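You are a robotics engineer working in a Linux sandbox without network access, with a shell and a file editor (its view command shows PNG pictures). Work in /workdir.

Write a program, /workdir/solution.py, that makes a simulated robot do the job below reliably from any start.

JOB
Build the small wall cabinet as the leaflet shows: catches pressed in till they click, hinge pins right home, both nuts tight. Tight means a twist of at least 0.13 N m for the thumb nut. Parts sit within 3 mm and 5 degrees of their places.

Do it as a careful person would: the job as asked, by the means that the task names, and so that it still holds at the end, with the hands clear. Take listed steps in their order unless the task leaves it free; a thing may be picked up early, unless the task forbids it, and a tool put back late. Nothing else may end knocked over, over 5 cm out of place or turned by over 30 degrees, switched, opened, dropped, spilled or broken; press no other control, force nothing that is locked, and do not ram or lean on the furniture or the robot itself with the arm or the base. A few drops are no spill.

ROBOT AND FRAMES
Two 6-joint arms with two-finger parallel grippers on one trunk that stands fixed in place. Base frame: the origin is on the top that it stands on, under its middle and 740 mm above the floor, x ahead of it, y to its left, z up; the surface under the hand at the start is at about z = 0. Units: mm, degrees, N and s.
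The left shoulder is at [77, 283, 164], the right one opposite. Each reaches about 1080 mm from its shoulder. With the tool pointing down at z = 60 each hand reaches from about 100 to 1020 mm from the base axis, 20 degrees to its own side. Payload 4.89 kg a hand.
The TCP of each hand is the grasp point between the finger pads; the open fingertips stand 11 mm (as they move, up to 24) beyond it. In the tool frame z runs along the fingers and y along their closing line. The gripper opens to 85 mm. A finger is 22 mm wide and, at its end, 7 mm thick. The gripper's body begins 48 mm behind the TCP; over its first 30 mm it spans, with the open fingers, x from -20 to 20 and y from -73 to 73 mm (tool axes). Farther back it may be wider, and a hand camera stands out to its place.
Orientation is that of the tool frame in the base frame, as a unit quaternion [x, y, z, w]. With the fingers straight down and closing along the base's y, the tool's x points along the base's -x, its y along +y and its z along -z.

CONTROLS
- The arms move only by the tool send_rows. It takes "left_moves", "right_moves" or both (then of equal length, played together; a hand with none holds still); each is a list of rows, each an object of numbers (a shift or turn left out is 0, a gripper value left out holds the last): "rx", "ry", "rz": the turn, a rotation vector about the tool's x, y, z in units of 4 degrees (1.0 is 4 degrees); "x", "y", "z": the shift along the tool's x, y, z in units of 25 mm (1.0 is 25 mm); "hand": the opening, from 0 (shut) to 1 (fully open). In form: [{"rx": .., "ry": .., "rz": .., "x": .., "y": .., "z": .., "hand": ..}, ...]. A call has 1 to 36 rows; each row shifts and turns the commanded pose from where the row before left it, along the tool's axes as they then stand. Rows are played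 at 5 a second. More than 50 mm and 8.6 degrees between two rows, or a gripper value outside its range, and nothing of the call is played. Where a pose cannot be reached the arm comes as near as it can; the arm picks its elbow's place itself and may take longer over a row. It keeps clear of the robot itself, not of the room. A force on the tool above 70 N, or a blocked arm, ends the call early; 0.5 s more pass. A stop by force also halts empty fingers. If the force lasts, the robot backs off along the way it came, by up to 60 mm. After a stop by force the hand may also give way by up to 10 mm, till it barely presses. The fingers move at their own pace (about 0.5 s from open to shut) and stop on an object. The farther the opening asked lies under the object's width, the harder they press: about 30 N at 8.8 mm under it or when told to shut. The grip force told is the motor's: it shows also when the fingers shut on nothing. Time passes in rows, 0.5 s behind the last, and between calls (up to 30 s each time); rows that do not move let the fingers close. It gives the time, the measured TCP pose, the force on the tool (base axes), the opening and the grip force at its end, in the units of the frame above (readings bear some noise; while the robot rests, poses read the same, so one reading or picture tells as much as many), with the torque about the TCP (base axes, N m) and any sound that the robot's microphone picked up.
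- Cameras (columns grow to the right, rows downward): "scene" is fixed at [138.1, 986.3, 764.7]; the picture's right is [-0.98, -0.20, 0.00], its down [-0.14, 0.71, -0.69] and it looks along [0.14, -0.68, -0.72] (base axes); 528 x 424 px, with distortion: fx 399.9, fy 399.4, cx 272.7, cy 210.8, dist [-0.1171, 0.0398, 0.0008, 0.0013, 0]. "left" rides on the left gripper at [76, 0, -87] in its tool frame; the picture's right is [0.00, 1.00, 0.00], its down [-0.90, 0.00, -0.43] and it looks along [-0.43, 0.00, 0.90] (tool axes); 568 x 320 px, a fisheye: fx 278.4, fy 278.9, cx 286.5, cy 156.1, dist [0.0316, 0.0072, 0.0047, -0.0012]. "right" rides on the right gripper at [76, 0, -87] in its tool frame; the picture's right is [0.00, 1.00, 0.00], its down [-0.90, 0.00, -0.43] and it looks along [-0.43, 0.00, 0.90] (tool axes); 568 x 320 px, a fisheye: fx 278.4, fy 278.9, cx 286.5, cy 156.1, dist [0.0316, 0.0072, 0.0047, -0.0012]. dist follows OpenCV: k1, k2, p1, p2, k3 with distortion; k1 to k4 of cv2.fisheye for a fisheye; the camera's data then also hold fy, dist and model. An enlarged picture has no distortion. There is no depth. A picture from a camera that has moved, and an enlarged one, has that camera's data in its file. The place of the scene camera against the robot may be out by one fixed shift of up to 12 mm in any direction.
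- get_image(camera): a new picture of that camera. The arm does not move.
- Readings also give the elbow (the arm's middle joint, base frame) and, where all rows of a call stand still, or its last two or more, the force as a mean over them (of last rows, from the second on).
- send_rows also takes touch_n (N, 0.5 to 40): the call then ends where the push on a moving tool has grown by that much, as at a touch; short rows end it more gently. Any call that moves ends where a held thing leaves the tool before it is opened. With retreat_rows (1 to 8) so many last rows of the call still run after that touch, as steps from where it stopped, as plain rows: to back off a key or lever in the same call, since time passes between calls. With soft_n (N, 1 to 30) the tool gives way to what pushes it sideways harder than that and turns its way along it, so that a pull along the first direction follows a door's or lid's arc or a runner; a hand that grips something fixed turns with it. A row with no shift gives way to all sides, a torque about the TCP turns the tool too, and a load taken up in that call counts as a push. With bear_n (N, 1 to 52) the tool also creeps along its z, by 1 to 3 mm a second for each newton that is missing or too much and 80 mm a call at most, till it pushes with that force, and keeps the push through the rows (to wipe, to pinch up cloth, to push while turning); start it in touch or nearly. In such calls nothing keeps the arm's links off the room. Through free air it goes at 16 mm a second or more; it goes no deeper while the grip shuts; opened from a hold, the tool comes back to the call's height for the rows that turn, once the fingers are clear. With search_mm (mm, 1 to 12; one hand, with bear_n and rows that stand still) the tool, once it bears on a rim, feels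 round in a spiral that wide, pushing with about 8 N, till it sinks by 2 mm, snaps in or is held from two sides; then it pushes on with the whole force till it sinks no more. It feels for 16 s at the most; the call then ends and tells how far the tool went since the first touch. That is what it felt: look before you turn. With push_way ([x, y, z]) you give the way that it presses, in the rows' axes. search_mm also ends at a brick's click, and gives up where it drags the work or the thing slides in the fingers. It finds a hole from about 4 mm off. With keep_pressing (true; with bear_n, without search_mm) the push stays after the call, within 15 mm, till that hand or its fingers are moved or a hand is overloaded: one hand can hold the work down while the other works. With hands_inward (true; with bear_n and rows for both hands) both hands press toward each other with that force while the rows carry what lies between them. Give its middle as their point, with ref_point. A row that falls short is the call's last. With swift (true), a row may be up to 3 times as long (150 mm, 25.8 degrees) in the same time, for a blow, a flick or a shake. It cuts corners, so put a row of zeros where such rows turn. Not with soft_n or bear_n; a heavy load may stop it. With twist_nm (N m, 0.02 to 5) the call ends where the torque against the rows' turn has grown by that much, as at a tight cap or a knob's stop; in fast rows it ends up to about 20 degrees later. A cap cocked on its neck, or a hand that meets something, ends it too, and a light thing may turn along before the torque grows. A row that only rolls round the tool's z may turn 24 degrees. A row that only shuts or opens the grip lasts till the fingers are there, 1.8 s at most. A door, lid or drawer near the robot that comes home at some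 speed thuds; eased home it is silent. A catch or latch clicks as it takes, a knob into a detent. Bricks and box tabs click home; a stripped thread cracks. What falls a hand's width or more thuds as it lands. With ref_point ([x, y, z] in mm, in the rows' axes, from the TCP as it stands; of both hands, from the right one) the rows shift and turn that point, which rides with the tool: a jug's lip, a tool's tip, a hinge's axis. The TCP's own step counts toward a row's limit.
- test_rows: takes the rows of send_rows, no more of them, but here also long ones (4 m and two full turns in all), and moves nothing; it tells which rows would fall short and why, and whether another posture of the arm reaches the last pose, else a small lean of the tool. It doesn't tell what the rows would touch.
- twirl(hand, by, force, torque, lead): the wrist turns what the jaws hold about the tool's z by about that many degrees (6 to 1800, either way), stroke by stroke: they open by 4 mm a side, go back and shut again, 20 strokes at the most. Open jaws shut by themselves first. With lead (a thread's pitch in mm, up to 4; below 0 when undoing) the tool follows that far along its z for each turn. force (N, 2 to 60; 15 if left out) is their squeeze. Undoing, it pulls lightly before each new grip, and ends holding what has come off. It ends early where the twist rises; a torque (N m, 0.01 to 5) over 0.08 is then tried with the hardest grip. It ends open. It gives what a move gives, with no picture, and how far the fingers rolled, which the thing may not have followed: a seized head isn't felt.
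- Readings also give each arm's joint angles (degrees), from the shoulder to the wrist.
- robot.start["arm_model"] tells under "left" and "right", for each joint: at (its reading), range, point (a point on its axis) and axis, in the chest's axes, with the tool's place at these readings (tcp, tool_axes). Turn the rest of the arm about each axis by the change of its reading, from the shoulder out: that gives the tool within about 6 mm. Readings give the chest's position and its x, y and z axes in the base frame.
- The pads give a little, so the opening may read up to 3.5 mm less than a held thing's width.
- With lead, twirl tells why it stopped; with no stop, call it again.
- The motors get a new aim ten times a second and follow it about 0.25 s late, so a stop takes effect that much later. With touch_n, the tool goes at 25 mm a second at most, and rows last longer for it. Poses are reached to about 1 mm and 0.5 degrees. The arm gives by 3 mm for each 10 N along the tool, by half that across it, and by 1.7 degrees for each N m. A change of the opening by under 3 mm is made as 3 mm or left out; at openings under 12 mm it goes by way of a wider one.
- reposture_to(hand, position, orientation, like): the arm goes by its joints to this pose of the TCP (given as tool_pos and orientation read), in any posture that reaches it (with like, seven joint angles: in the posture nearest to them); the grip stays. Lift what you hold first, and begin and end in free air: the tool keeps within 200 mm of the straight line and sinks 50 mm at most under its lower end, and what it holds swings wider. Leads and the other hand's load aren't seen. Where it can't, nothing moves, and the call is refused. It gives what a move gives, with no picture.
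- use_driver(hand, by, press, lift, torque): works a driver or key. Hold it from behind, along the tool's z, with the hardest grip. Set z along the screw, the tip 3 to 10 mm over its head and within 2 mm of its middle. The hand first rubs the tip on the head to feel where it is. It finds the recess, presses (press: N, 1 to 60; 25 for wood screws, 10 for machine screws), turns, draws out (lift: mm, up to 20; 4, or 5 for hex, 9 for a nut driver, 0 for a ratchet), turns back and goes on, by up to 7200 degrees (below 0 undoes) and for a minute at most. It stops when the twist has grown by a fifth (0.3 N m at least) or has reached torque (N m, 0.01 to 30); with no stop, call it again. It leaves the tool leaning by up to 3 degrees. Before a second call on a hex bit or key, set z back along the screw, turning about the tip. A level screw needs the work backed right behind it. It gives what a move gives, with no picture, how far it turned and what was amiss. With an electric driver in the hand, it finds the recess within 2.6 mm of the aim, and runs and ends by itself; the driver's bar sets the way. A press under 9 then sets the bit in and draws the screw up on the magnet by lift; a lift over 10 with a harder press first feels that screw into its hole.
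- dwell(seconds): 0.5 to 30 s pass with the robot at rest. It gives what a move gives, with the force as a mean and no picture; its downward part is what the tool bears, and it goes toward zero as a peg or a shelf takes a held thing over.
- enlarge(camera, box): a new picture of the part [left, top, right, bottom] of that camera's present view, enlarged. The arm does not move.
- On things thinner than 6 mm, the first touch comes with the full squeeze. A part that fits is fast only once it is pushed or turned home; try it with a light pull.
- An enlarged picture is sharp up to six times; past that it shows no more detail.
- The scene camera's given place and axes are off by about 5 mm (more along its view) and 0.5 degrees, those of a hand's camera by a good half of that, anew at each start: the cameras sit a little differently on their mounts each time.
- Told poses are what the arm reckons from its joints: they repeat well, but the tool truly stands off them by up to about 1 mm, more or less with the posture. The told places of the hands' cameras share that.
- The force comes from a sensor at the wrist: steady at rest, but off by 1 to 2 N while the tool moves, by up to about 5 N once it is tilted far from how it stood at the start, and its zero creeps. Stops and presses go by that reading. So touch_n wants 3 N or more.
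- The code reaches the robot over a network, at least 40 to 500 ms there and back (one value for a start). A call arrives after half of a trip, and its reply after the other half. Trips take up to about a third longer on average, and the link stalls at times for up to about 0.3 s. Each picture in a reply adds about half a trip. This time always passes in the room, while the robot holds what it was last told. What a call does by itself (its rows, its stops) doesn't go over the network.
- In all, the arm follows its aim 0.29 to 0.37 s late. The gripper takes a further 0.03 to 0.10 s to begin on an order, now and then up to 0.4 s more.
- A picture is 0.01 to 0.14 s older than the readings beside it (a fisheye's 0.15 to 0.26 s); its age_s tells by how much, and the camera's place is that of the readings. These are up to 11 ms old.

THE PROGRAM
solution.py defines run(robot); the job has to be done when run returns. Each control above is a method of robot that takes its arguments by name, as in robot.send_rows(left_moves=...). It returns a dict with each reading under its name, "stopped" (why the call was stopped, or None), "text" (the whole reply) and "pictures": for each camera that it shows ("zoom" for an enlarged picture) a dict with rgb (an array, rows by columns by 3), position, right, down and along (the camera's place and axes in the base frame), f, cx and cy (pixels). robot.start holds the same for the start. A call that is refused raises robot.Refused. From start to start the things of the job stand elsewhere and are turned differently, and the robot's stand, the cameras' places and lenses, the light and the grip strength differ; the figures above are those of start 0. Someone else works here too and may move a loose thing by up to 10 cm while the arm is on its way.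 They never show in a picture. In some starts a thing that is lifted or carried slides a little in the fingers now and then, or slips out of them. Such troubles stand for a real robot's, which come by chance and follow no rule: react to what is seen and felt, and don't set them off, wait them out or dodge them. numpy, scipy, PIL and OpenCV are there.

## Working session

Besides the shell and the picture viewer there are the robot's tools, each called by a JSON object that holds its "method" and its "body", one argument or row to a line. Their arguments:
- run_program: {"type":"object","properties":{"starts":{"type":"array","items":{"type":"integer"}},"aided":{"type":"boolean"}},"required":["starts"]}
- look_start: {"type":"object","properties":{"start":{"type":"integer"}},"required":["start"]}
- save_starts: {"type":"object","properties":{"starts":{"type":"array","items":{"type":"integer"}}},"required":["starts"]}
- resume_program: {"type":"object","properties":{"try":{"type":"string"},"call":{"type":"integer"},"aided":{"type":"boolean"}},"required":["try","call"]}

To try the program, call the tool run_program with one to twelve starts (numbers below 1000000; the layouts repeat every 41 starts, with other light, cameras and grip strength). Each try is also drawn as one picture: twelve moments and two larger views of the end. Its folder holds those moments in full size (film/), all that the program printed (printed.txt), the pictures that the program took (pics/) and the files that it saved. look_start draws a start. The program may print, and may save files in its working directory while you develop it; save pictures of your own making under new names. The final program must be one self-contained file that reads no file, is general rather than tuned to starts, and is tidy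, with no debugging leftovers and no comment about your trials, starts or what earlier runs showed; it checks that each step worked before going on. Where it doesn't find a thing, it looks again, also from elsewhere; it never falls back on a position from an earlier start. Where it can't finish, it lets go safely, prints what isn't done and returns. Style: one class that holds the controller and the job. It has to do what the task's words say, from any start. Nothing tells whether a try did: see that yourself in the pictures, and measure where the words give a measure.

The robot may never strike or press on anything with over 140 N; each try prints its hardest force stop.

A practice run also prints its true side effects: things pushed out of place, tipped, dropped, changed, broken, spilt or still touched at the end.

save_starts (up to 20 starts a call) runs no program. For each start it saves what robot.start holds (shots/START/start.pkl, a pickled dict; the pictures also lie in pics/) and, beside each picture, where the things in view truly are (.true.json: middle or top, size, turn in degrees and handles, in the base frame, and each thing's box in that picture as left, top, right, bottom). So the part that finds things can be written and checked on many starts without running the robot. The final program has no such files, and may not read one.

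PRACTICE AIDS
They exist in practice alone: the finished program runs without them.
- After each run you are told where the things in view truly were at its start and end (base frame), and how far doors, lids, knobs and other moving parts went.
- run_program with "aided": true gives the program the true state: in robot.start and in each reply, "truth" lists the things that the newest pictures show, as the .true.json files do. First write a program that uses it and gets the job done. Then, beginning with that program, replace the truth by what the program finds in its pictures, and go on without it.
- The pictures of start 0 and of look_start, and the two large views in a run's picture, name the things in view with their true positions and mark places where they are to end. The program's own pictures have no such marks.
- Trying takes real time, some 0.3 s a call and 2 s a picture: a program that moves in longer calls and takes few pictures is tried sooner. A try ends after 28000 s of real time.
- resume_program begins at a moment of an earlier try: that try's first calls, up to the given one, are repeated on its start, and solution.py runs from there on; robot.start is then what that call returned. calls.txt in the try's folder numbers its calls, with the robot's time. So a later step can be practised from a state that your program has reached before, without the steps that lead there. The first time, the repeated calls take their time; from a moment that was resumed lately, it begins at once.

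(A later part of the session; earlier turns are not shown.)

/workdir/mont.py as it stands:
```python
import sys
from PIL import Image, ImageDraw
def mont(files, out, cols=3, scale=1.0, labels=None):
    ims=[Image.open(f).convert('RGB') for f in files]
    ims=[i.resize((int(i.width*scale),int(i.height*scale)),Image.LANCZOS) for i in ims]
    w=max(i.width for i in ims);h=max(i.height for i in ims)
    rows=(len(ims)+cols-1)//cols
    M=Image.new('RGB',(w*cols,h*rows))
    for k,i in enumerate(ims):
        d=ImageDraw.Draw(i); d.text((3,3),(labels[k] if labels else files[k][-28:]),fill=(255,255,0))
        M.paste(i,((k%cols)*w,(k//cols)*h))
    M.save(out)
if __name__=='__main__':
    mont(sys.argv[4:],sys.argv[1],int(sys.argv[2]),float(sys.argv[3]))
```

View /workdir/view/a.png

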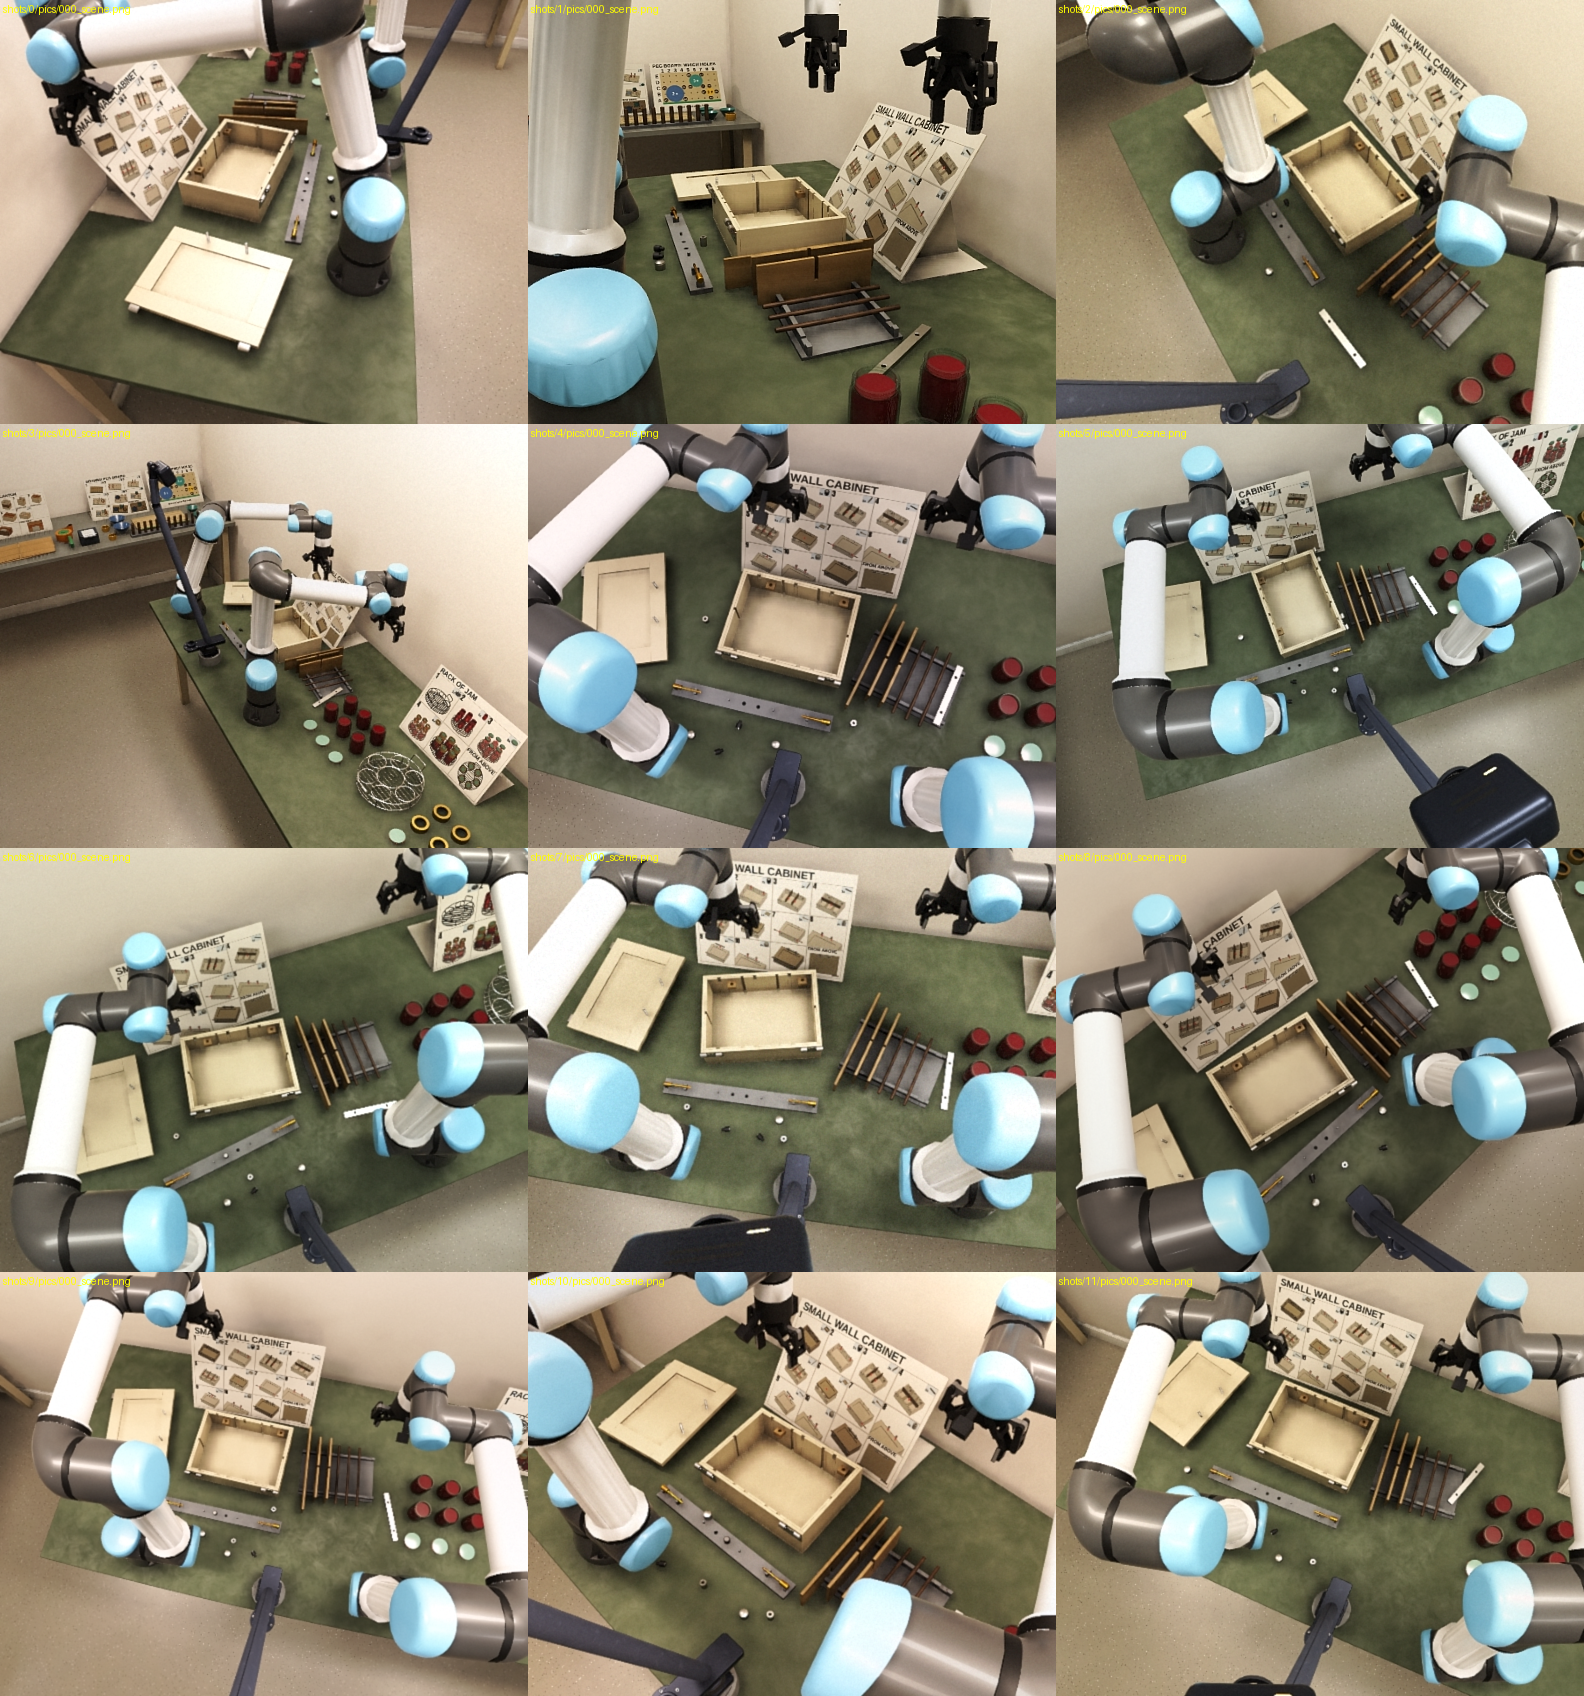

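```bash
cd /workdir; python3 mont.py view/a.png 4 0.75 shots/{12..29}/pics/000_scene.png
python3 - <<'E'
import json,pickle
import numpy as np
for s in range(30):
    d=pickle.load(open(f'shots/{s}/start.pkl','rb'))
    seen={}
    for c in ['scene','left','right']:
        for t in json.load(open(f'shots/{s}/pics/000_{c}.true.json'))['things']:
            seen[(t['name'],tuple(t['centre']))]=t
    out=[]
    short={'small cabinet':'CAB','small cabinet door':'DOOR','long divider':'DIV','pull bar':'BAR','hinge pin':'pin','magnet catch':'mc','spacer':'sp','thumb nut':'nut','leaflet':'leaf'}
    for k in sorted(seen):
        t=seen[k]
        if t['name'] in short: out.append(f"{short[t['name']]}({t['centre'][0]:.0f},{t['centre'][1]:.0f},{t['centre'][2]:.0f}|{t['yaw']:.0f}{'/%d'%t['tilt'] if t['tilt'] else ''})")
    print(s,' '.join(out))
E
```

```text
0 pin(216,14,24|164/90) pin(221,335,24|14/90) DIV(389,-62,35|5) mc(141,206,7|116/90) mc(219,156,12|-91) BAR(366,-319,4|-7) CAB(398,162,46|-98) DOOR(376,544,51|172) sp(109,164,10|66) sp(192,-186,10|131) nut(132,263,9|129)
1 pin(215,11,24|165/90) pin(215,333,24|15/90) leaf(661,89,133|-92) DIV(398,-38,35|-1) mc(157,141,7|-23/90) mc(163,179,7|-32/90) BAR(450,-299,4|-150) CAB(404,180,46|-92) DOOR(387,512,51|178) sp(255,178,10|-25) nut(156,96,9|155)
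2 pin(215,211,24|165/90) pin(215,533,24|15/90) DIV(412,113,35|9) mc(215,390,12|-90) mc(263,408,7|-102/90) BAR(187,29,4|94) CAB(411,345,46|-90) DOOR(307,731,51|-174) sp(324,565,10|-141) sp(362,535,10|68) nut(156,490,9|170)
3 leaf(634,10,133|-90) DIV(408,-239,35|-6) mc(160,15,12|-89) mc(219,145,7|-72/90) BAR(343,-464,10|13/10) CAB(375,-18,46|-93) DOOR(401,407,51|154) sp(206,-130,10|110)
4 pin(165,-39,24|165/90) pin(165,283,24|15/90) DIV(346,-137,35|-14) mc(40,168,7|-58/90) mc(113,138,7|-2/90) BAR(295,-340,22|-14) CAB(363,71,46|-92) DOOR(321,510,51|-160) sp(178,-128,10|-21) sp(352,294,10|116) nut(62,245,9|-43)
5 pin(165,11,24|165/90) pin(165,333,24|15/90) leaf(634,160,133|-90) DIV(315,-70,35|0) mc(60,222,7|75/90) mc(118,189,7|76/90) BAR(273,-329,4|-167) CAB(362,91,46|4) DOOR(415,540,51|172) nut(116,43,9|36) nut(316,320,9|3)
6 pin(204,281,24|23/90) pin(244,-37,24|172/90) DIV(390,-177,35|-2) mc(107,99,7|115/90) mc(222,140,12|-83) BAR(207,-292,4|83) CAB(435,27,46|-98) DOOR(444,429,51|175) sp(319,254,10|10) nut(102,176,9|-170) nut(121,-45,9|8)
7 pin(215,11,24|165/90) pin(215,333,24|15/90) DIV(393,-110,35|-19) mc(115,101,7|-131/90) mc(124,191,7|105/90) BAR(327,-356,4|-6) CAB(420,146,46|-79) DOOR(460,539,51|168) sp(118,44,10|-170) sp(165,297,10|-109) nut(165,62,9|-102)
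8 pin(215,-188,24|165/90) pin(215,133,24|15/90) DIV(357,-267,35|-2) mc(101,-135,7|61/90) mc(164,47,7|150/90) BAR(358,-539,4|165) CAB(390,-55,46|-99) DOOR(443,365,51|168) sp(134,-34,10|8) nut(115,79,9|45) nut(170,-201,9|163)
9 pin(204,44,24|164/90) pin(206,365,24|15/90) DIV(407,-39,35|5) mc(103,70,7|-138/90) mc(205,222,12|-90) BAR(314,-342,4|19) CAB(409,181,46|-91) DOOR(435,562,51|-170) sp(130,142,10|-134) sp(256,39,10|155) nut(131,247,9|-122)
10 pin(224,384,24|17/90) pin(237,64,24|168/90) DIV(375,-5,35|4) mc(96,273,7|128/90) mc(231,206,12|-88) BAR(361,-273,4|-173) CAB(415,225,46|-86) DOOR(386,603,51|-170) sp(127,167,10|-104) sp(173,16,10|41) nut(245,285,19|27)
11 pin(216,434,24|17/90) pin(223,113,24|166/90) DIV(416,17,35|5) mc(129,227,7|-35/90) mc(130,280,7|-145/90) BAR(472,-220,9|160/7) CAB(414,231,46|-91) DOOR(416,650,51|167) sp(79,251,10|159) sp(94,94,10|-148) nut(191,539,9|148)
12 pin(231,285,24|17/90) pin(244,-36,24|167/90) DIV(333,-160,35|20) mc(150,202,7|47/90) mc(237,143,12|-88) BAR(406,-356,22|20) CAB(408,117,46|-88) DOOR(447,510,51|-160) sp(168,144,10|2) sp(358,303,10|82) nut(108,239,9|78)
13 pin(227,330,24|16/90) pin(228,9,24|165/90) DIV(415,-95,35|6) mc(107,196,7|-68/90) mc(169,211,7|-29/90) BAR(356,-355,4|0) CAB(424,134,46|-78) DOOR(344,537,51|-166) sp(71,123,10|151) sp(176,82,10|-30) nut(172,335,9|-16)
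14 pin(165,11,24|165/90) pin(165,333,24|15/90) DIV(239,-86,35|-2) mc(68,193,7|59/90) mc(165,190,12|-90) BAR(259,-328,4|-178) CAB(357,109,46|179) DOOR(366,533,51|177) sp(43,97,10|132) sp(292,343,10|-178) nut(112,148,9|71)
15 pin(215,12,24|165/90) pin(215,333,24|15/90) DIV(298,-81,35|-4) mc(99,120,7|178/90) mc(105,163,7|158/90) BAR(220,-315,8|-175/12) CAB(390,160,46|-90) DOOR(408,550,51|-162) sp(286,-21,10|109) sp(408,358,10|21) nut(139,307,9|136)
16 pin(222,45,24|22/90) pin(260,-274,24|172/90) DIV(338,-373,35|-2) mc(121,-124,7|-139/90) mc(239,-97,12|-83) BAR(303,-632,4|157) CAB(431,-166,46|-86) DOOR(418,239,51|-177) sp(111,-169,10|-111) sp(115,121,10|-136) nut(92,-30,9|-47)
17 pin(215,11,24|165/90) pin(215,333,24|15/90) DIV(411,-23,35|-6) mc(148,374,7|-147/90) mc(215,154,12|-90) BAR(438,-267,4|-4) CAB(437,191,46|-91) DOOR(388,534,51|173) sp(137,143,10|-150) sp(219,-134,10|80) nut(133,192,9|-165)
18 pin(233,19,24|164/90) pin(240,340,24|14/90) DIV(452,-35,35|0) mc(141,22,7|68/90) mc(149,319,7|-145/90) BAR(234,-146,4|86) CAB(422,208,46|-79) DOOR(389,611,51|-160) sp(145,358,10|-41) sp(223,142,20|-9) nut(130,204,9|-141)
19 pin(215,-38,24|165/90) pin(215,283,24|15/90) DIV(476,-122,35|1) mc(137,70,7|86/90) mc(215,140,12|-90) BAR(300,-390,4|-4) CAB(403,115,46|-91) DOOR(472,494,51|172) sp(347,-80,10|-11) nut(143,10,9|164) nut(160,126,9|-101)
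20 pin(215,11,24|165/90) pin(215,333,24|15/90) DIV(438,-96,35|9) mc(131,30,7|42/90) mc(215,190,12|-90) BAR(471,-304,22|9) CAB(413,197,46|-74) DOOR(321,521,51|-175) sp(175,268,10|-157) sp(451,-42,10|171) nut(128,233,9|90)
21 pin(217,357,24|16/90) pin(232,36,24|169/90) DIV(365,-97,35|12) mc(131,116,7|142/90) mc(144,186,7|-25/90) BAR(410,-303,22|12) CAB(432,145,46|-81) DOOR(467,530,51|177) sp(162,-44,10|68) sp(536,368,10|-165) nut(138,243,9|-88)
22 pin(204,365,24|17/90) pin(215,44,24|167/90) DIV(336,-74,35|3) mc(88,240,7|143/90) mc(148,228,7|84/90) BAR(348,-284,22|3) CAB(397,164,46|-78) DOOR(492,546,51|-172) sp(146,86,10|-98) nut(142,30,9|176) nut(190,293,19|-23)
23 pin(222,-88,24|164/90) pin(225,233,24|15/90) DIV(355,-165,35|0) mc(78,4,7|82/90) mc(95,90,7|163/90) BAR(432,-445,4|161) CAB(418,68,46|-104) DOOR(359,423,51|-180) sp(114,-14,10|-160) nut(150,-95,9|-20) nut(224,169,19|-91)
24 pin(215,-288,24|165/90) pin(215,33,24|15/90) DIV(416,-352,35|-8) mc(132,-185,7|-44/90) mc(266,-229,7|-96/90) BAR(362,-632,4|-176) CAB(448,-150,46|-93) DOOR(288,240,51|-166) sp(126,-59,10|-36) sp(144,-243,10|3) nut(356,62,9|16)
25 pin(219,-14,24|163/90) pin(227,307,24|14/90) DIV(294,-128,35|0) mc(112,151,7|7/90) mc(222,129,12|-91) BAR(214,-394,4|160) CAB(408,98,46|-90) DOOR(333,494,51|-177) sp(306,-79,10|-129) sp(447,328,10|28) nut(103,202,9|-5)
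26 pin(215,-89,24|165/90) pin(215,233,24|15/90) DIV(418,-133,35|-5) mc(124,39,7|-34/90) mc(215,54,12|-90) BAR(399,-342,22|-5) CAB(390,77,46|-98) DOOR(403,449,51|-161) sp(156,324,10|73) sp(198,-153,10|-23) nut(111,90,9|-59)
27 pin(215,12,24|165/90) pin(215,333,24|15/90) DIV(365,-70,35|0) mc(159,156,7|125/90) mc(270,170,7|-115/90) BAR(304,-326,4|-3) CAB(429,194,46|-83) DOOR(333,520,51|-176) sp(268,26,10|166) sp(304,-13,10|-63) nut(172,261,9|57)
28 pin(238,320,24|18/90) pin(252,-1,24|167/90) DIV(416,-108,35|5) mc(128,198,7|15/90) mc(172,189,7|-86/90) BAR(433,-318,22|5) CAB(417,191,46|-94) DOOR(396,560,51|157) sp(167,252,10|107) sp(255,-68,10|37) nut(157,385,9|117)
29 pin(165,-88,24|165/90) pin(165,233,24|15/90) DIV(324,-165,35|3) mc(81,-9,7|136/90) mc(107,136,7|-27/90) BAR(335,-375,22|3) CAB(355,0,46|1) DOOR(446,449,51|169) sp(50,99,10|-24) sp(195,-213,10|100) nut(374,209,9|70)
```

View /workdir/view/a.png

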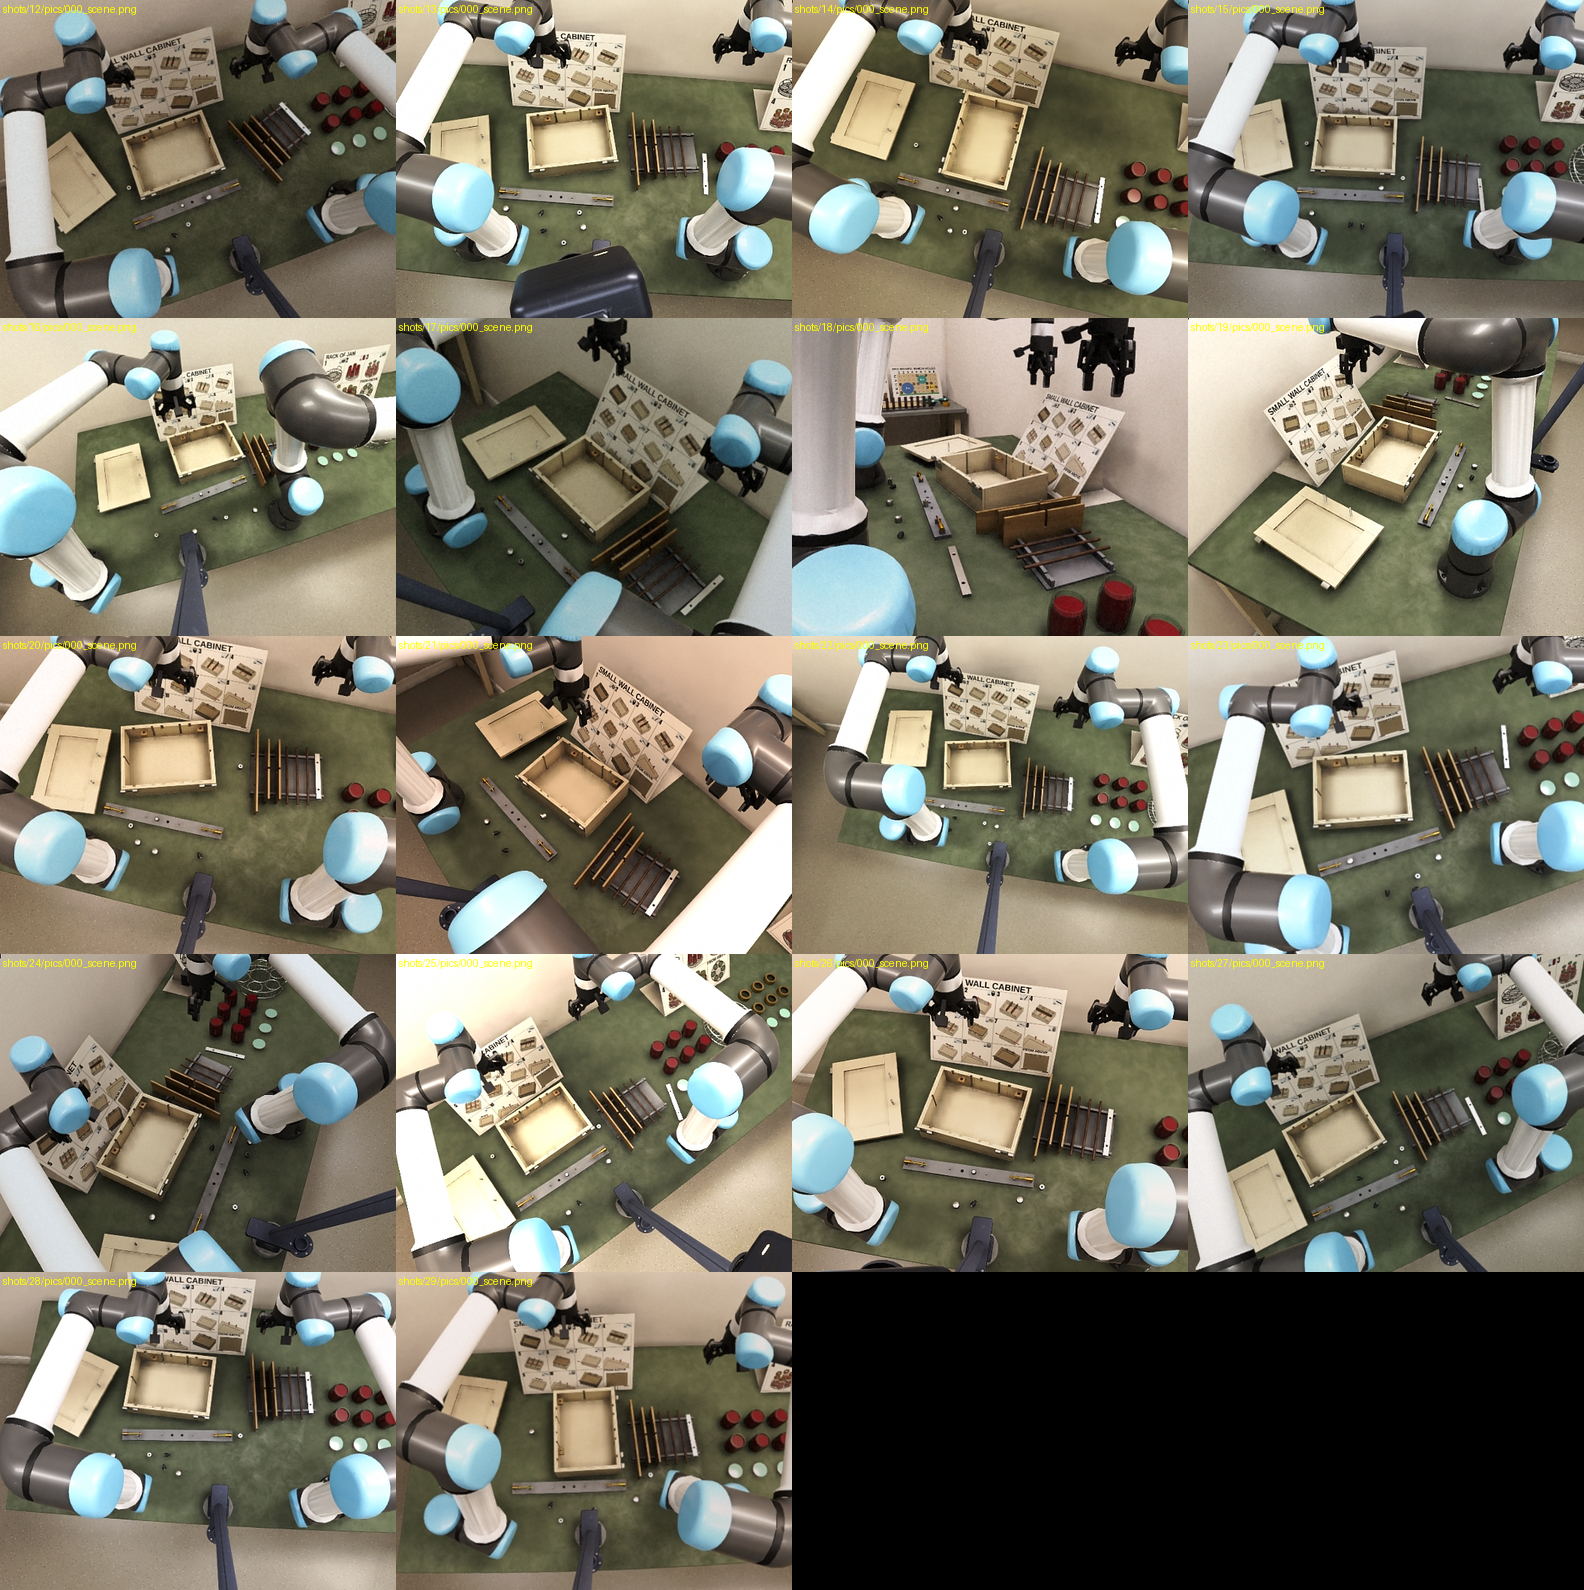

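```bash
cd /workdir; cat > solution.py <<'E'
import numpy as np, pickle, time
from scipy.spatial.transform import Rotation as Rot
from PIL import Image
def show(r):
    print({k:v for k,v in r.items() if k not in('pictures','text','arm_model','truth')}, list(r.get('pictures',{}).keys()))
def run(robot):
    print([m for m in dir(robot) if not m.startswith('_')])
    r=robot.send_rows(left_moves=[dict(z=-1.5,y=1.5)]*4,right_moves=[dict(z=-1.5,y=-1.5)]*4)
    show(r); print(r['text'])
    print(r.get('truth'))
    r=robot.get_image(camera='scene'); show(r); print(r['text'])
    r=robot.enlarge(camera='scene',box=[180,50,335,160]); show(r); print(r['text'])
    z=r['pictures']['zoom']; print({k:(v if k!='rgb' else v.shape) for k,v in z.items()})
    r=robot.test_rows(left_moves=[dict(x=10,y=-10)]); show(r); print(r['text'])
    r=robot.test_rows(left_moves=[dict(x=20,y=-20,z=8)]); show(r); print(r['text'])
E
```

```text
(no output)
```

{"method": "run_program", "body": {
  "starts": [9],
  "aided": true
}}

```text
start 9: the program crashed; ended at 0 s after 1 calls; force stops 0; side effects: none; picture: runs/004_start9/film.png
truly, at the start (base frame, mm): small cabinet middle [409.0, 181.0, 46.0], turned -91.0 degrees; slotted shelf middle [410.0, -74.0, 42.0], turned 5.0 degrees; slotted shelf middle [413.0, -109.0, 42.0], turned 5.0 degrees; long divider middle [407.0, -39.0, 35.0], turned 5.0 degrees; guard rail middle [417.0, -144.0, 22.0], turned -85.0 degrees; guard rail middle [420.0, -179.0, 22.0], turned -85.0 degrees; guard rail middle [423.0, -214.0, 22.0], turned -85.0 degrees; small cabinet door middle [435.0, 562.0, 51.0], turned -170.0 degrees; hinge pin middle [206.0, 365.0, 24.0], turned 15.0 degrees; spacer middle [130.0, 142.0, 10.0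], turned -134.0 degrees; hinge pin middle [204.0, 44.0, 24.0], turned 164.0 degrees; spacer middle [256.0, 39.0, 10.0], turned 155.0 degrees; pull bar middle [314.0, -342.0, 4.0], turned 19.0 degrees; magnet catch middle [205.0, 222.0, 12.0], turned -90.0 degrees; thumb nut middle [131.0, 247.0, 9.0], turned -122.0 degrees; magnet catch middle [103.0, 70.0, 7.0], turned -138.0 degrees
truly, at the end (base frame, mm): small cabinet middle [409.0, 181.0, 46.0], turned -91.0 degrees; slotted shelf middle [410.0, -74.0, 42.0], turned 5.0 degrees; slotted shelf middle [413.0, -109.0, 42.0], turned 5.0 degrees; long divider middle [407.0, -39.0, 35.0], turned 5.0 degrees; guard rail middle [417.0, -144.0, 22.0], turned -85.0 degrees; guard rail middle [420.0, -179.0, 22.0], turned -85.0 degrees; guard rail middle [423.0, -214.0, 22.0], turned -85.0 degrees; small cabinet door middle [435.0, 562.0, 51.0], turned -170.0 degrees; hinge pin middle [206.0, 365.0, 24.0], turned 15.0 degrees; spacer middle [130.0, 142.0, 10.0], turned -134.0 degrees; hinge pin middle [204.0, 44.0, 24.0], turned 164.0 degrees; spacer middle [256.0, 39.0, 10.0], turned 155.0 degrees; pull bar middle [314.0, -342.0, 4.0], turned 19.0 degrees; magnet catch middle [205.0, 222.0, 12.0], turned -90.0 degrees; thumb nut middle [131.0, 247.0, 9.0], turned -122.0 degrees; magnet catch middle [103.0, 70.0, 7.0], turned -138.0 degrees
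['Refused', 'start']
Traceback (most recent call last):
  File "solution.py", line 8, in run
    r=robot.send_rows(left_moves=[dict(z=-1.5,y=1.5)]*4,right_moves=[dict(z=-1.5,y=-1.5)]*4)
Refused: row 1 steps farther than a row can; nothing moved
```

```bash
cd /workdir; sed -i 's/z=-1.5,y=1.5/z=-1.2,y=1.4/; s/z=-1.5,y=-1.5/z=-1.2,y=-1.4/' solution.py
```

```text
(no output)
```

{"method": "run_program", "body": {
  "starts": [9],
  "aided": true
}}

```text
start 9: the program ran to its end; ended at 2 s after 5 calls; force stops 0; side effects: none; picture: runs/005_start9/film.png
truly, at the start (base frame, mm): small cabinet middle [409.0, 181.0, 46.0], turned -91.0 degrees; slotted shelf middle [410.0, -74.0, 42.0], turned 5.0 degrees; slotted shelf middle [413.0, -109.0, 42.0], turned 5.0 degrees; long divider middle [407.0, -39.0, 35.0], turned 5.0 degrees; guard rail middle [417.0, -144.0, 22.0], turned -85.0 degrees; guard rail middle [420.0, -179.0, 22.0], turned -85.0 degrees; guard rail middle [423.0, -214.0, 22.0], turned -85.0 degrees; small cabinet door middle [435.0, 562.0, 51.0], turned -170.0 degrees; hinge pin middle [206.0, 365.0, 24.0], turned 15.0 degrees; spacer middle [130.0, 142.0, 10.0], turned -134.0 degrees; hinge pin middle [204.0, 44.0, 24.0], turned 164.0 degrees; spacer middle [256.0, 39.0, 10.0], turned 155.0 degrees; pull bar middle [314.0, -342.0, 4.0], turned 19.0 degrees; magnet catch middle [205.0, 222.0, 12.0], turned -90.0 degrees; thumb nut middle [131.0, 247.0, 9.0], turned -122.0 degrees; magnet catch middle [103.0, 70.0, 7.0], turned -138.0 degrees
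truly, at the end (base frame, mm): small cabinet middle [409.0, 181.0, 46.0], turned -91.0 degrees; slotted shelf middle [410.0, -74.0, 42.0], turned 5.0 degrees; slotted shelf middle [413.0, -109.0, 42.0], turned 5.0 degrees; long divider middle [407.0, -39.0, 35.0], turned 5.0 degrees; guard rail middle [417.0, -144.0, 22.0], turned -85.0 degrees; guard rail middle [420.0, -179.0, 22.0], turned -85.0 degrees; guard rail middle [423.0, -214.0, 22.0], turned -85.0 degrees; small cabinet door middle [435.0, 562.0, 51.0], turned -170.0 degrees; spacer middle [130.0, 142.0, 10.0], turned -134.0 degrees; hinge pin middle [204.0, 44.0, 24.0], turned 164.0 degrees; spacer middle [256.0, 39.0, 10.0], turned 155.0 degrees; pull bar middle [314.0, -342.0, 4.0], turned 19.0 degrees; magnet catch middle [205.0, 222.0, 12.0], turned -90.0 degrees; thumb nut middle [131.0, 247.0, 9.0], turned -122.0 degrees; magnet catch middle [103.0, 70.0, 7.0], turned -138.0 degrees; thumb nut middle [87.0, 152.0, 9.0], turned -21.0 degrees
0, 78.0]}, {'name': 'slotted shelf', 'centre': [413.0, -109.0, 42.0], 'size': [204.0, 6.0, 72.0], 'yaw': 5.0, 'tilt': 0, 'foot_top_z': [6.0, 78.0]}, {'name': 'long divider', 'centre': [407.0, -39.0, 35.0], 'size': [284.0, 6.0, 58.0], 'yaw': 5.0, 'tilt': 0, 'foot_top_z': [6.0, 64.0]}, {'name': 'guard rail', 'centre': [417.0, -144.0, 22.0], 'size': [8.0, 8.0, 205.0], 'yaw': -85.0, 'tilt': 90, 'foot_top_z': [18.0, 26.0]}, {'name': 'guard rail', 'centre': [420.0, -179.0, 22.0], 'size': [8.0, 8.0, 205.0], 'yaw': -85.0, 'tilt': 90, 'foot_top_z': [18.0, 26.0]}, {'name': 'guard rail', 'centre': [423.0, -214.0, 22.0], 'size': [8.0, 8.0, 205.0], 'yaw': -85.0, 'tilt': 90, 'foot_top_z': [18.0, 26.0]}, {'name': 'small cabinet door', 'centre': [435.0, 562.0, 51.0], 'size':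 [300.0, 233.0, 54.0], 'yaw': -170.0, 'tilt': 0, 'foot_top_z': [24.0, 78.0]}, {'name': 'hinge pin', 'centre': [206.0, 365.0, 24.0], 'size': [12.0, 12.0, 71.0], 'yaw': 15.0, 'tilt': 90, 'foot_top_z': [18.0, 30.0]}, {'name': 'spacer', 'centre': [130.0, 142.0, 10.0], 'size': [14.0, 14.0, 20.0], 'yaw': -134.0, 'tilt': 0, 'foot_top_z': [0.0, 20.0]}, {'name': 'hinge pin', 'centre': [204.0, 44.0, 24.0], 'size': [12.0, 12.0, 71.0], 'yaw': 164.0, 'tilt': 90, 'foot_top_z': [18.0, 30.0]}, {'name': 'spacer', 'centre': [256.0, 39.0, 10.0], 'size': [14.0, 14.0, 20.0], 'yaw': 155.0, 'tilt': 0, 'foot_top_z': [0.0, 20.0]}, {'name': 'pull bar', 'centre': [314.0, -342.0, 4.0], 'size': [160.0, 16.0, 8.0], 'yaw': 19.0, 'tilt': 0, 'foot_top_z': [0.0, 8.0]}, {'name': 'magnet catch', 'centre': [205.0, 222.0, 12.0], 'size': [14.0, 14.0, 21.0], 'yaw': -90.0, 'tilt': 0, 'foot_top_z': [2.0, 23.0]}, {'name': 'thumb nut', 'centre': [131.0, 247.0, 9.0], 'size': [20.0, 20.0, 17.0], 'yaw': -122.0, 'tilt': 0, 'foot_top_z': [0.0, 17.0]}, {'name': 'magnet catch', 'centre': [103.0, 70.0, 7.0], 'size': [14.0, 14.0, 21.0], 'yaw': -138.0, 'tilt': 90, 'foot_top_z': [0.0, 14.0]}]
{'stopped': None, 'taken': ''} ['scene']
taken
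{'stopped': None, '3.31 times; it has an f, cx and cy of its own': ''} ['zoom']
3.31 times; it has an f, cx and cy of its own
{'position': array([  15. ,  -20.4, 1167.3]), 'right': array([ 0.2066, -0.9784,  0.    ]), 'down': array([-0.9406, -0.1987, -0.2755]), 'along': array([ 0.2695,  0.0569, -0.9613]), 'f': 1209.7, 'cx': 316.6, 'cy': 571.8, 'age_s': 0.024, 'rgb': (425, 528, 3)}
{'stopped': None, 'every row is in reach': ''} []
every row is in reach
{'stopped': None, 'every row is in reach': ''} []
every row is in reach
```

```bash
cd /workdir; ls -R runs/005_start9; cat runs/005_start9/calls.txt; head -c 3000 runs/005_start9/printed.txt
```

```text
runs/005_start9:
calls.txt
film
film.png
pics
printed.txt
solution.py

runs/005_start9/film:
00_0s.png
01_0s.png
02_0s.png
03_2s.png
04_2s.png
05_2s.png
06_2s.png
07_2s.png
08_2s.png
09_2s.png
10_2s.png
11_2s.png

runs/005_start9/pics:
000_left.json
000_left.png
000_right.json
000_right.png
000_scene.json
000_scene.png
002_scene.json
002_scene.png
003_zoom.json
003_zoom.png
1 1.5 s send_rows
2 1.6 s get_image
3 1.7 s enlarge
4 1.8 s test_rows
5 1.9 s test_rows
['Refused', 'start']
{'stopped': None, 'clock': 1.5, 'left_tool_pos': [636.6, 472.0, 458.7], 'left_orientation': [0.0, 1.0, -0.002, 0.001], 'left_contact_force': [-0.2, 0.0, -1.4], 'left_ft_torque': [-0.01, -0.03, 0.0], 'left_gripper_width': 85.2, 'left_finger_force': 0.0, 'left_joint angles': [-18.6, 12.2, 0.0, 59.7, 72.0, 89.8, -18.7], 'left_elbow': [148.1, 442.1, 579.0], 'right_tool_pos': [503.3, -387.8, 385.1], 'right_orientation': [0.001, 1.0, 0.002, 0.001], 'right_contact_force': [-1.0, -0.9, 0.5], 'right_ft_torque': [0.11, -0.12, 0.0], 'right_gripper_width': 85.2, 'right_finger_force': 0.1, 'right_joint angles': [-13.5, -9.0, 0.0, 92.7, 83.7, 89.8, -13.4], 'right_elbow':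 [-2.9, -397.9, 584.1], "left joints allow a turn about the tool's z of": [150.0, -190.0], "right joints allow a turn about the tool's z of": [180.0, -160.0], 'chest position': [-0.1, -0.2, 164.1], 'chest axes': [[1.0, 0.0, 0.0], [0.0, 1.0, 0.0], [0.0, 0.0, 1.0]]} []
clock: 1.5
left_tool_pos: [636.6, 472.0, 458.7]
left_orientation: [0.0, 1.0, -0.002, 0.001]
left_contact_force: [-0.2, 0.0, -1.4]
left_ft_torque: [-0.01, -0.03, 0.0]
left_gripper_width: 85.2
left_finger_force: 0.0
left_joint angles: [-18.6, 12.2, 0.0, 59.7, 72.0, 89.8, -18.7]
left_elbow: [148.1, 442.1, 579.0]
right_tool_pos: [503.3, -387.8, 385.1]
right_orientation: [0.001, 1.0, 0.002, 0.001]
right_contact_force: [-1.0, -0.9, 0.5]
right_ft_torque: [0.11, -0.12, 0.0]
right_gripper_width: 85.2
right_finger_force: 0.1
right_joint angles: [-13.5, -9.0, 0.0, 92.7, 83.7, 89.8, -13.4]
right_elbow: [-2.9, -397.9, 584.1]
left joints allow a turn about the tool's z of: [150.0, -190.0]
right joints allow a turn about the tool's z of: [180.0, -160.0]
chest position: [-0.1, -0.2, 164.1]
chest axes: [[1.0, 0.0, 0.0], [0.0, 1.0, 0.0], [0.0, 0.0, 1.0]]
[{'name': 'small cabinet', 'centre': [409.0, 181.0, 46.0], 'size': [300.0, 234.0, 92.0], 'yaw': -91.0, 'tilt': 0, 'foot_top_z': [0.0, 92.0]}, {'name': 'slotted shelf', 'centre': [410.0, -74.0, 42.0], 'size': [204.0, 6.0, 72.0], 'yaw': 5.0, 'tilt': 0, 'foot_top_z': [6.0, 78.0]}, {'name': 'slotted shelf', 'centre': [413.0, -109.0, 42.0], 'size': [204.0, 6.0, 72.0], 'yaw': 5.0, 'tilt': 0, 'foot_top_z': [6.0, 78.0]}, {'name': 'long divider', 'centre': [407.0, -39.0, 35.0], 'size': [284.0, 6.0, 58.0], 'yaw': 5.0, 'tilt': 0, 'foot_top_z': [6.0, 64.0]}, {'name': 'guard rail', 'centre': [417.0, -144.0, 22.0], 'size': [8.0, 8.0, 205.0], 'yaw': -85.0, 'tilt': 90, 'foot_top_z': [18.0, 26.0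]}, {'name': 'guard rail', 'centre': [420.0, -179.0, 22.0], 'size': [8.0, 8.0, 205.0], 'yaw': -85.0, 'tilt': 90, 'foot_top_z': [18.0, 26.0]}, {'name': 'guard rail', 'centre': [423.0, -214.0, 22.0], 'size': [8.0, 8.0, 205.0], 'yaw': -85.0, 'tilt': 90, 'foot_top_z': [18.0, 26.0]}, {'name': 'small cabinet door', 'centre': [435.0, 562.0, 51.0], 'size': [300.0, 233.0, 54.0], 'yaw': -170.0, 'tilt': 0, 'foot_top_z': [24.0, 78.0]}, {'name': 'hinge pin', 'centre': [206.0, 365.0, 24.0], 'size': [12.0, 12.0, 71.0], 
```

View /workdir/runs/005_start9/pics/003_zoom.png

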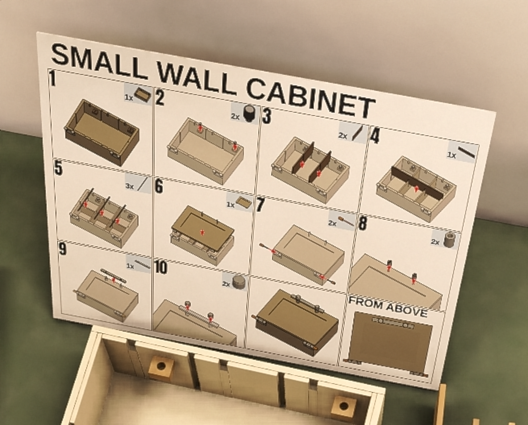

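View /workdir/runs/005_start9/film.png

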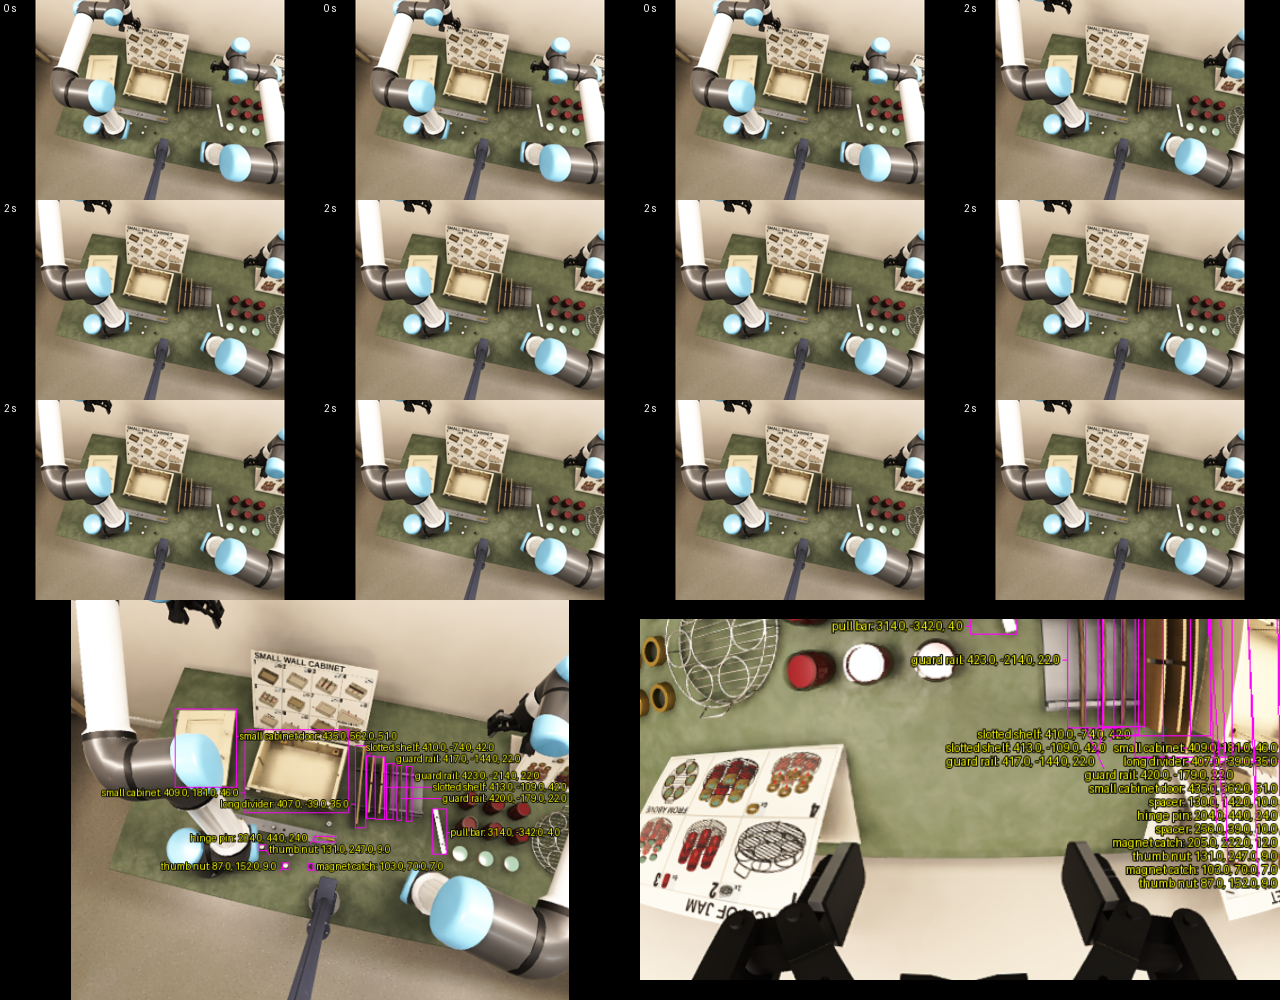

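```bash
cd /workdir
cat > dev0.py <<'E'
import numpy as np, pickle, time, cv2
from scipy.spatial.transform import Rotation as Rot
from PIL import Image
np.set_printoptions(precision=2, suppress=True, linewidth=160)
DOWN=np.diag([-1.,1.,-1.])
def Rz(d): return Rot.from_euler('z',d,degrees=True).as_matrix()
def Ry(d): return Rot.from_euler('y',d,degrees=True).as_matrix()
def Rx(d): return Rot.from_euler('x',d,degrees=True).as_matrix()
def down(yaw,pitch=0): return Rz(yaw)@Ry(pitch)@DOWN
CAMP=np.array([76.,0,-87]); CAMA=np.array([-0.43,0,0.903])
class Dev:
    def __init__(s,robot):
        s.robot=robot; s.st=dict(robot.start); s.truth=robot.start.get('truth'); s.n=0
    def call(s,name,**k):
        r=getattr(s.robot,name)(**k)
        if 'clock' in r: s.st=r
        if r.get('truth'): s.truth=r['truth']
        return r
    def pose(s,h):
        return np.array(s.st[h+'_tool_pos']),Rot.from_quat(s.st[h+'_orientation']).as_matrix()
    def rows(s,p0,R0,p1,R1,step=40,turn=8):
        rv=Rot.from_matrix(R0.T@R1).as_rotvec(); d=np.asarray(p1,float)-p0
        n=max(1,int(np.ceil(max(np.linalg.norm(d)/step,np.degrees(np.linalg.norm(rv))/turn))))
        out=[];R=R0
        for i in range(n):
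            t=R.T@d/n/25; r=np.degrees(rv)/n/4
            out.append(dict(x=t[0],y=t[1],z=t[2],rx=r[0],ry=r[1],rz=r[2]))
            R=R@Rot.from_rotvec(rv/n).as_matrix()
        return [{k:float(v) for k,v in o.items()} for o in out]
    def go(s,h,p,R=None,step=40,turn=8,grip=None,hold=0,say=False,**k):
        p0,R0=s.pose(h)
        if R is None:R=R0
        rows=s.rows(p0,R0,p,R,step,turn)+[{} for _ in range(hold)]
        if grip is not None: rows[0]['hand']=grip/85
        for i in range(0,len(rows),36):
            r=s.call('send_rows',**{h+'_moves':rows[i:i+36]},**k)
            if r['stopped']: print('STOP',r['stopped']); break
        p1,R1=s.pose(h)
        e=np.linalg.norm(p1-p)
        if say or e>3: s.say(h,r,'go %s'%np.array(p))
        return r
    def say(s,h,r,tag=''):
        known=('clock','left_','right_','chest','left joints','right joints')
        print(tag,'| t',r.get('clock'),r[h+'_tool_pos'],r[h+'_orientation'],'F',r[h+'_contact_force'],'T',r[h+'_ft_torque'],'w',r[h+'_gripper_width'],r[h+'_finger_force'],'|',' / '.join(l for l in r['text'].split('\n') if not l.startswith(known)))
    def grip(s,h,w):
        r=s.call('send_rows',**{h+'_moves':[dict(hand=w/85)]}); return r
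    def view(s,h,target,dist,yaw,pitch=25.5):
        R=down(yaw,pitch); p=np.array(target,float)-R@(CAMP+CAMA*dist)
        s.go(h,p,R,hold=1)
    def shot(s,cam,name,box=None):
        if box is None: pic=s.call('get_image',camera=cam)['pictures'][cam]
        else: pic=s.call('enlarge',camera=cam,box=[int(round(b)) for b in box])['pictures']['zoom']
        Image.fromarray(pic['rgb']).save(name+'.png')
        pickle.dump(dict(pic=pic,st={k:v for k,v in s.st.items() if k not in('pictures','text')},truth=s.truth,box=box,cam=cam),open(name+'.pkl','wb'))
        return pic
    def zoom(s,h,name,k,c=(286,156)):
        return s.shot(h,name,[c[0]-284/k,c[1]-160/k,c[0]+284/k,c[1]+160/k])
    def thing(s,name):
        return [t for t in s.truth if t['name']==name]
E
cat > exp.py <<'E'
def run(robot):
    d=Dev(robot)
    d.go('left',[500,450,420]); d.go('right',[503,-387,385])
    # leaflet
    k=0
    for i in range(3):
      for j in range(2):
        x0=188+j*66; y0=68+i*27+j*7
        d.shot('scene',f'leafs{k}',[x0-3,y0-8,x0+72,y0+45]);k+=1
    cab=d.thing('small cabinet')[0]; c=np.array(cab['centre'])
    d.view('left',[640,181,140],330,0,-28)
    d.shot('left','leaf')
    for i in range(3):
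        for j in range(4):
            d.zoom('left',f'leafz{i}{j}',5,(286+(j-1.5)*80,156+(i-1)*62))
    d.view('left',c,330,0); d.shot('left','cab'); d.zoom('left','cabz',1.5)
E
cat dev0.py exp.py > solution.py
```

```text
(no output)
```

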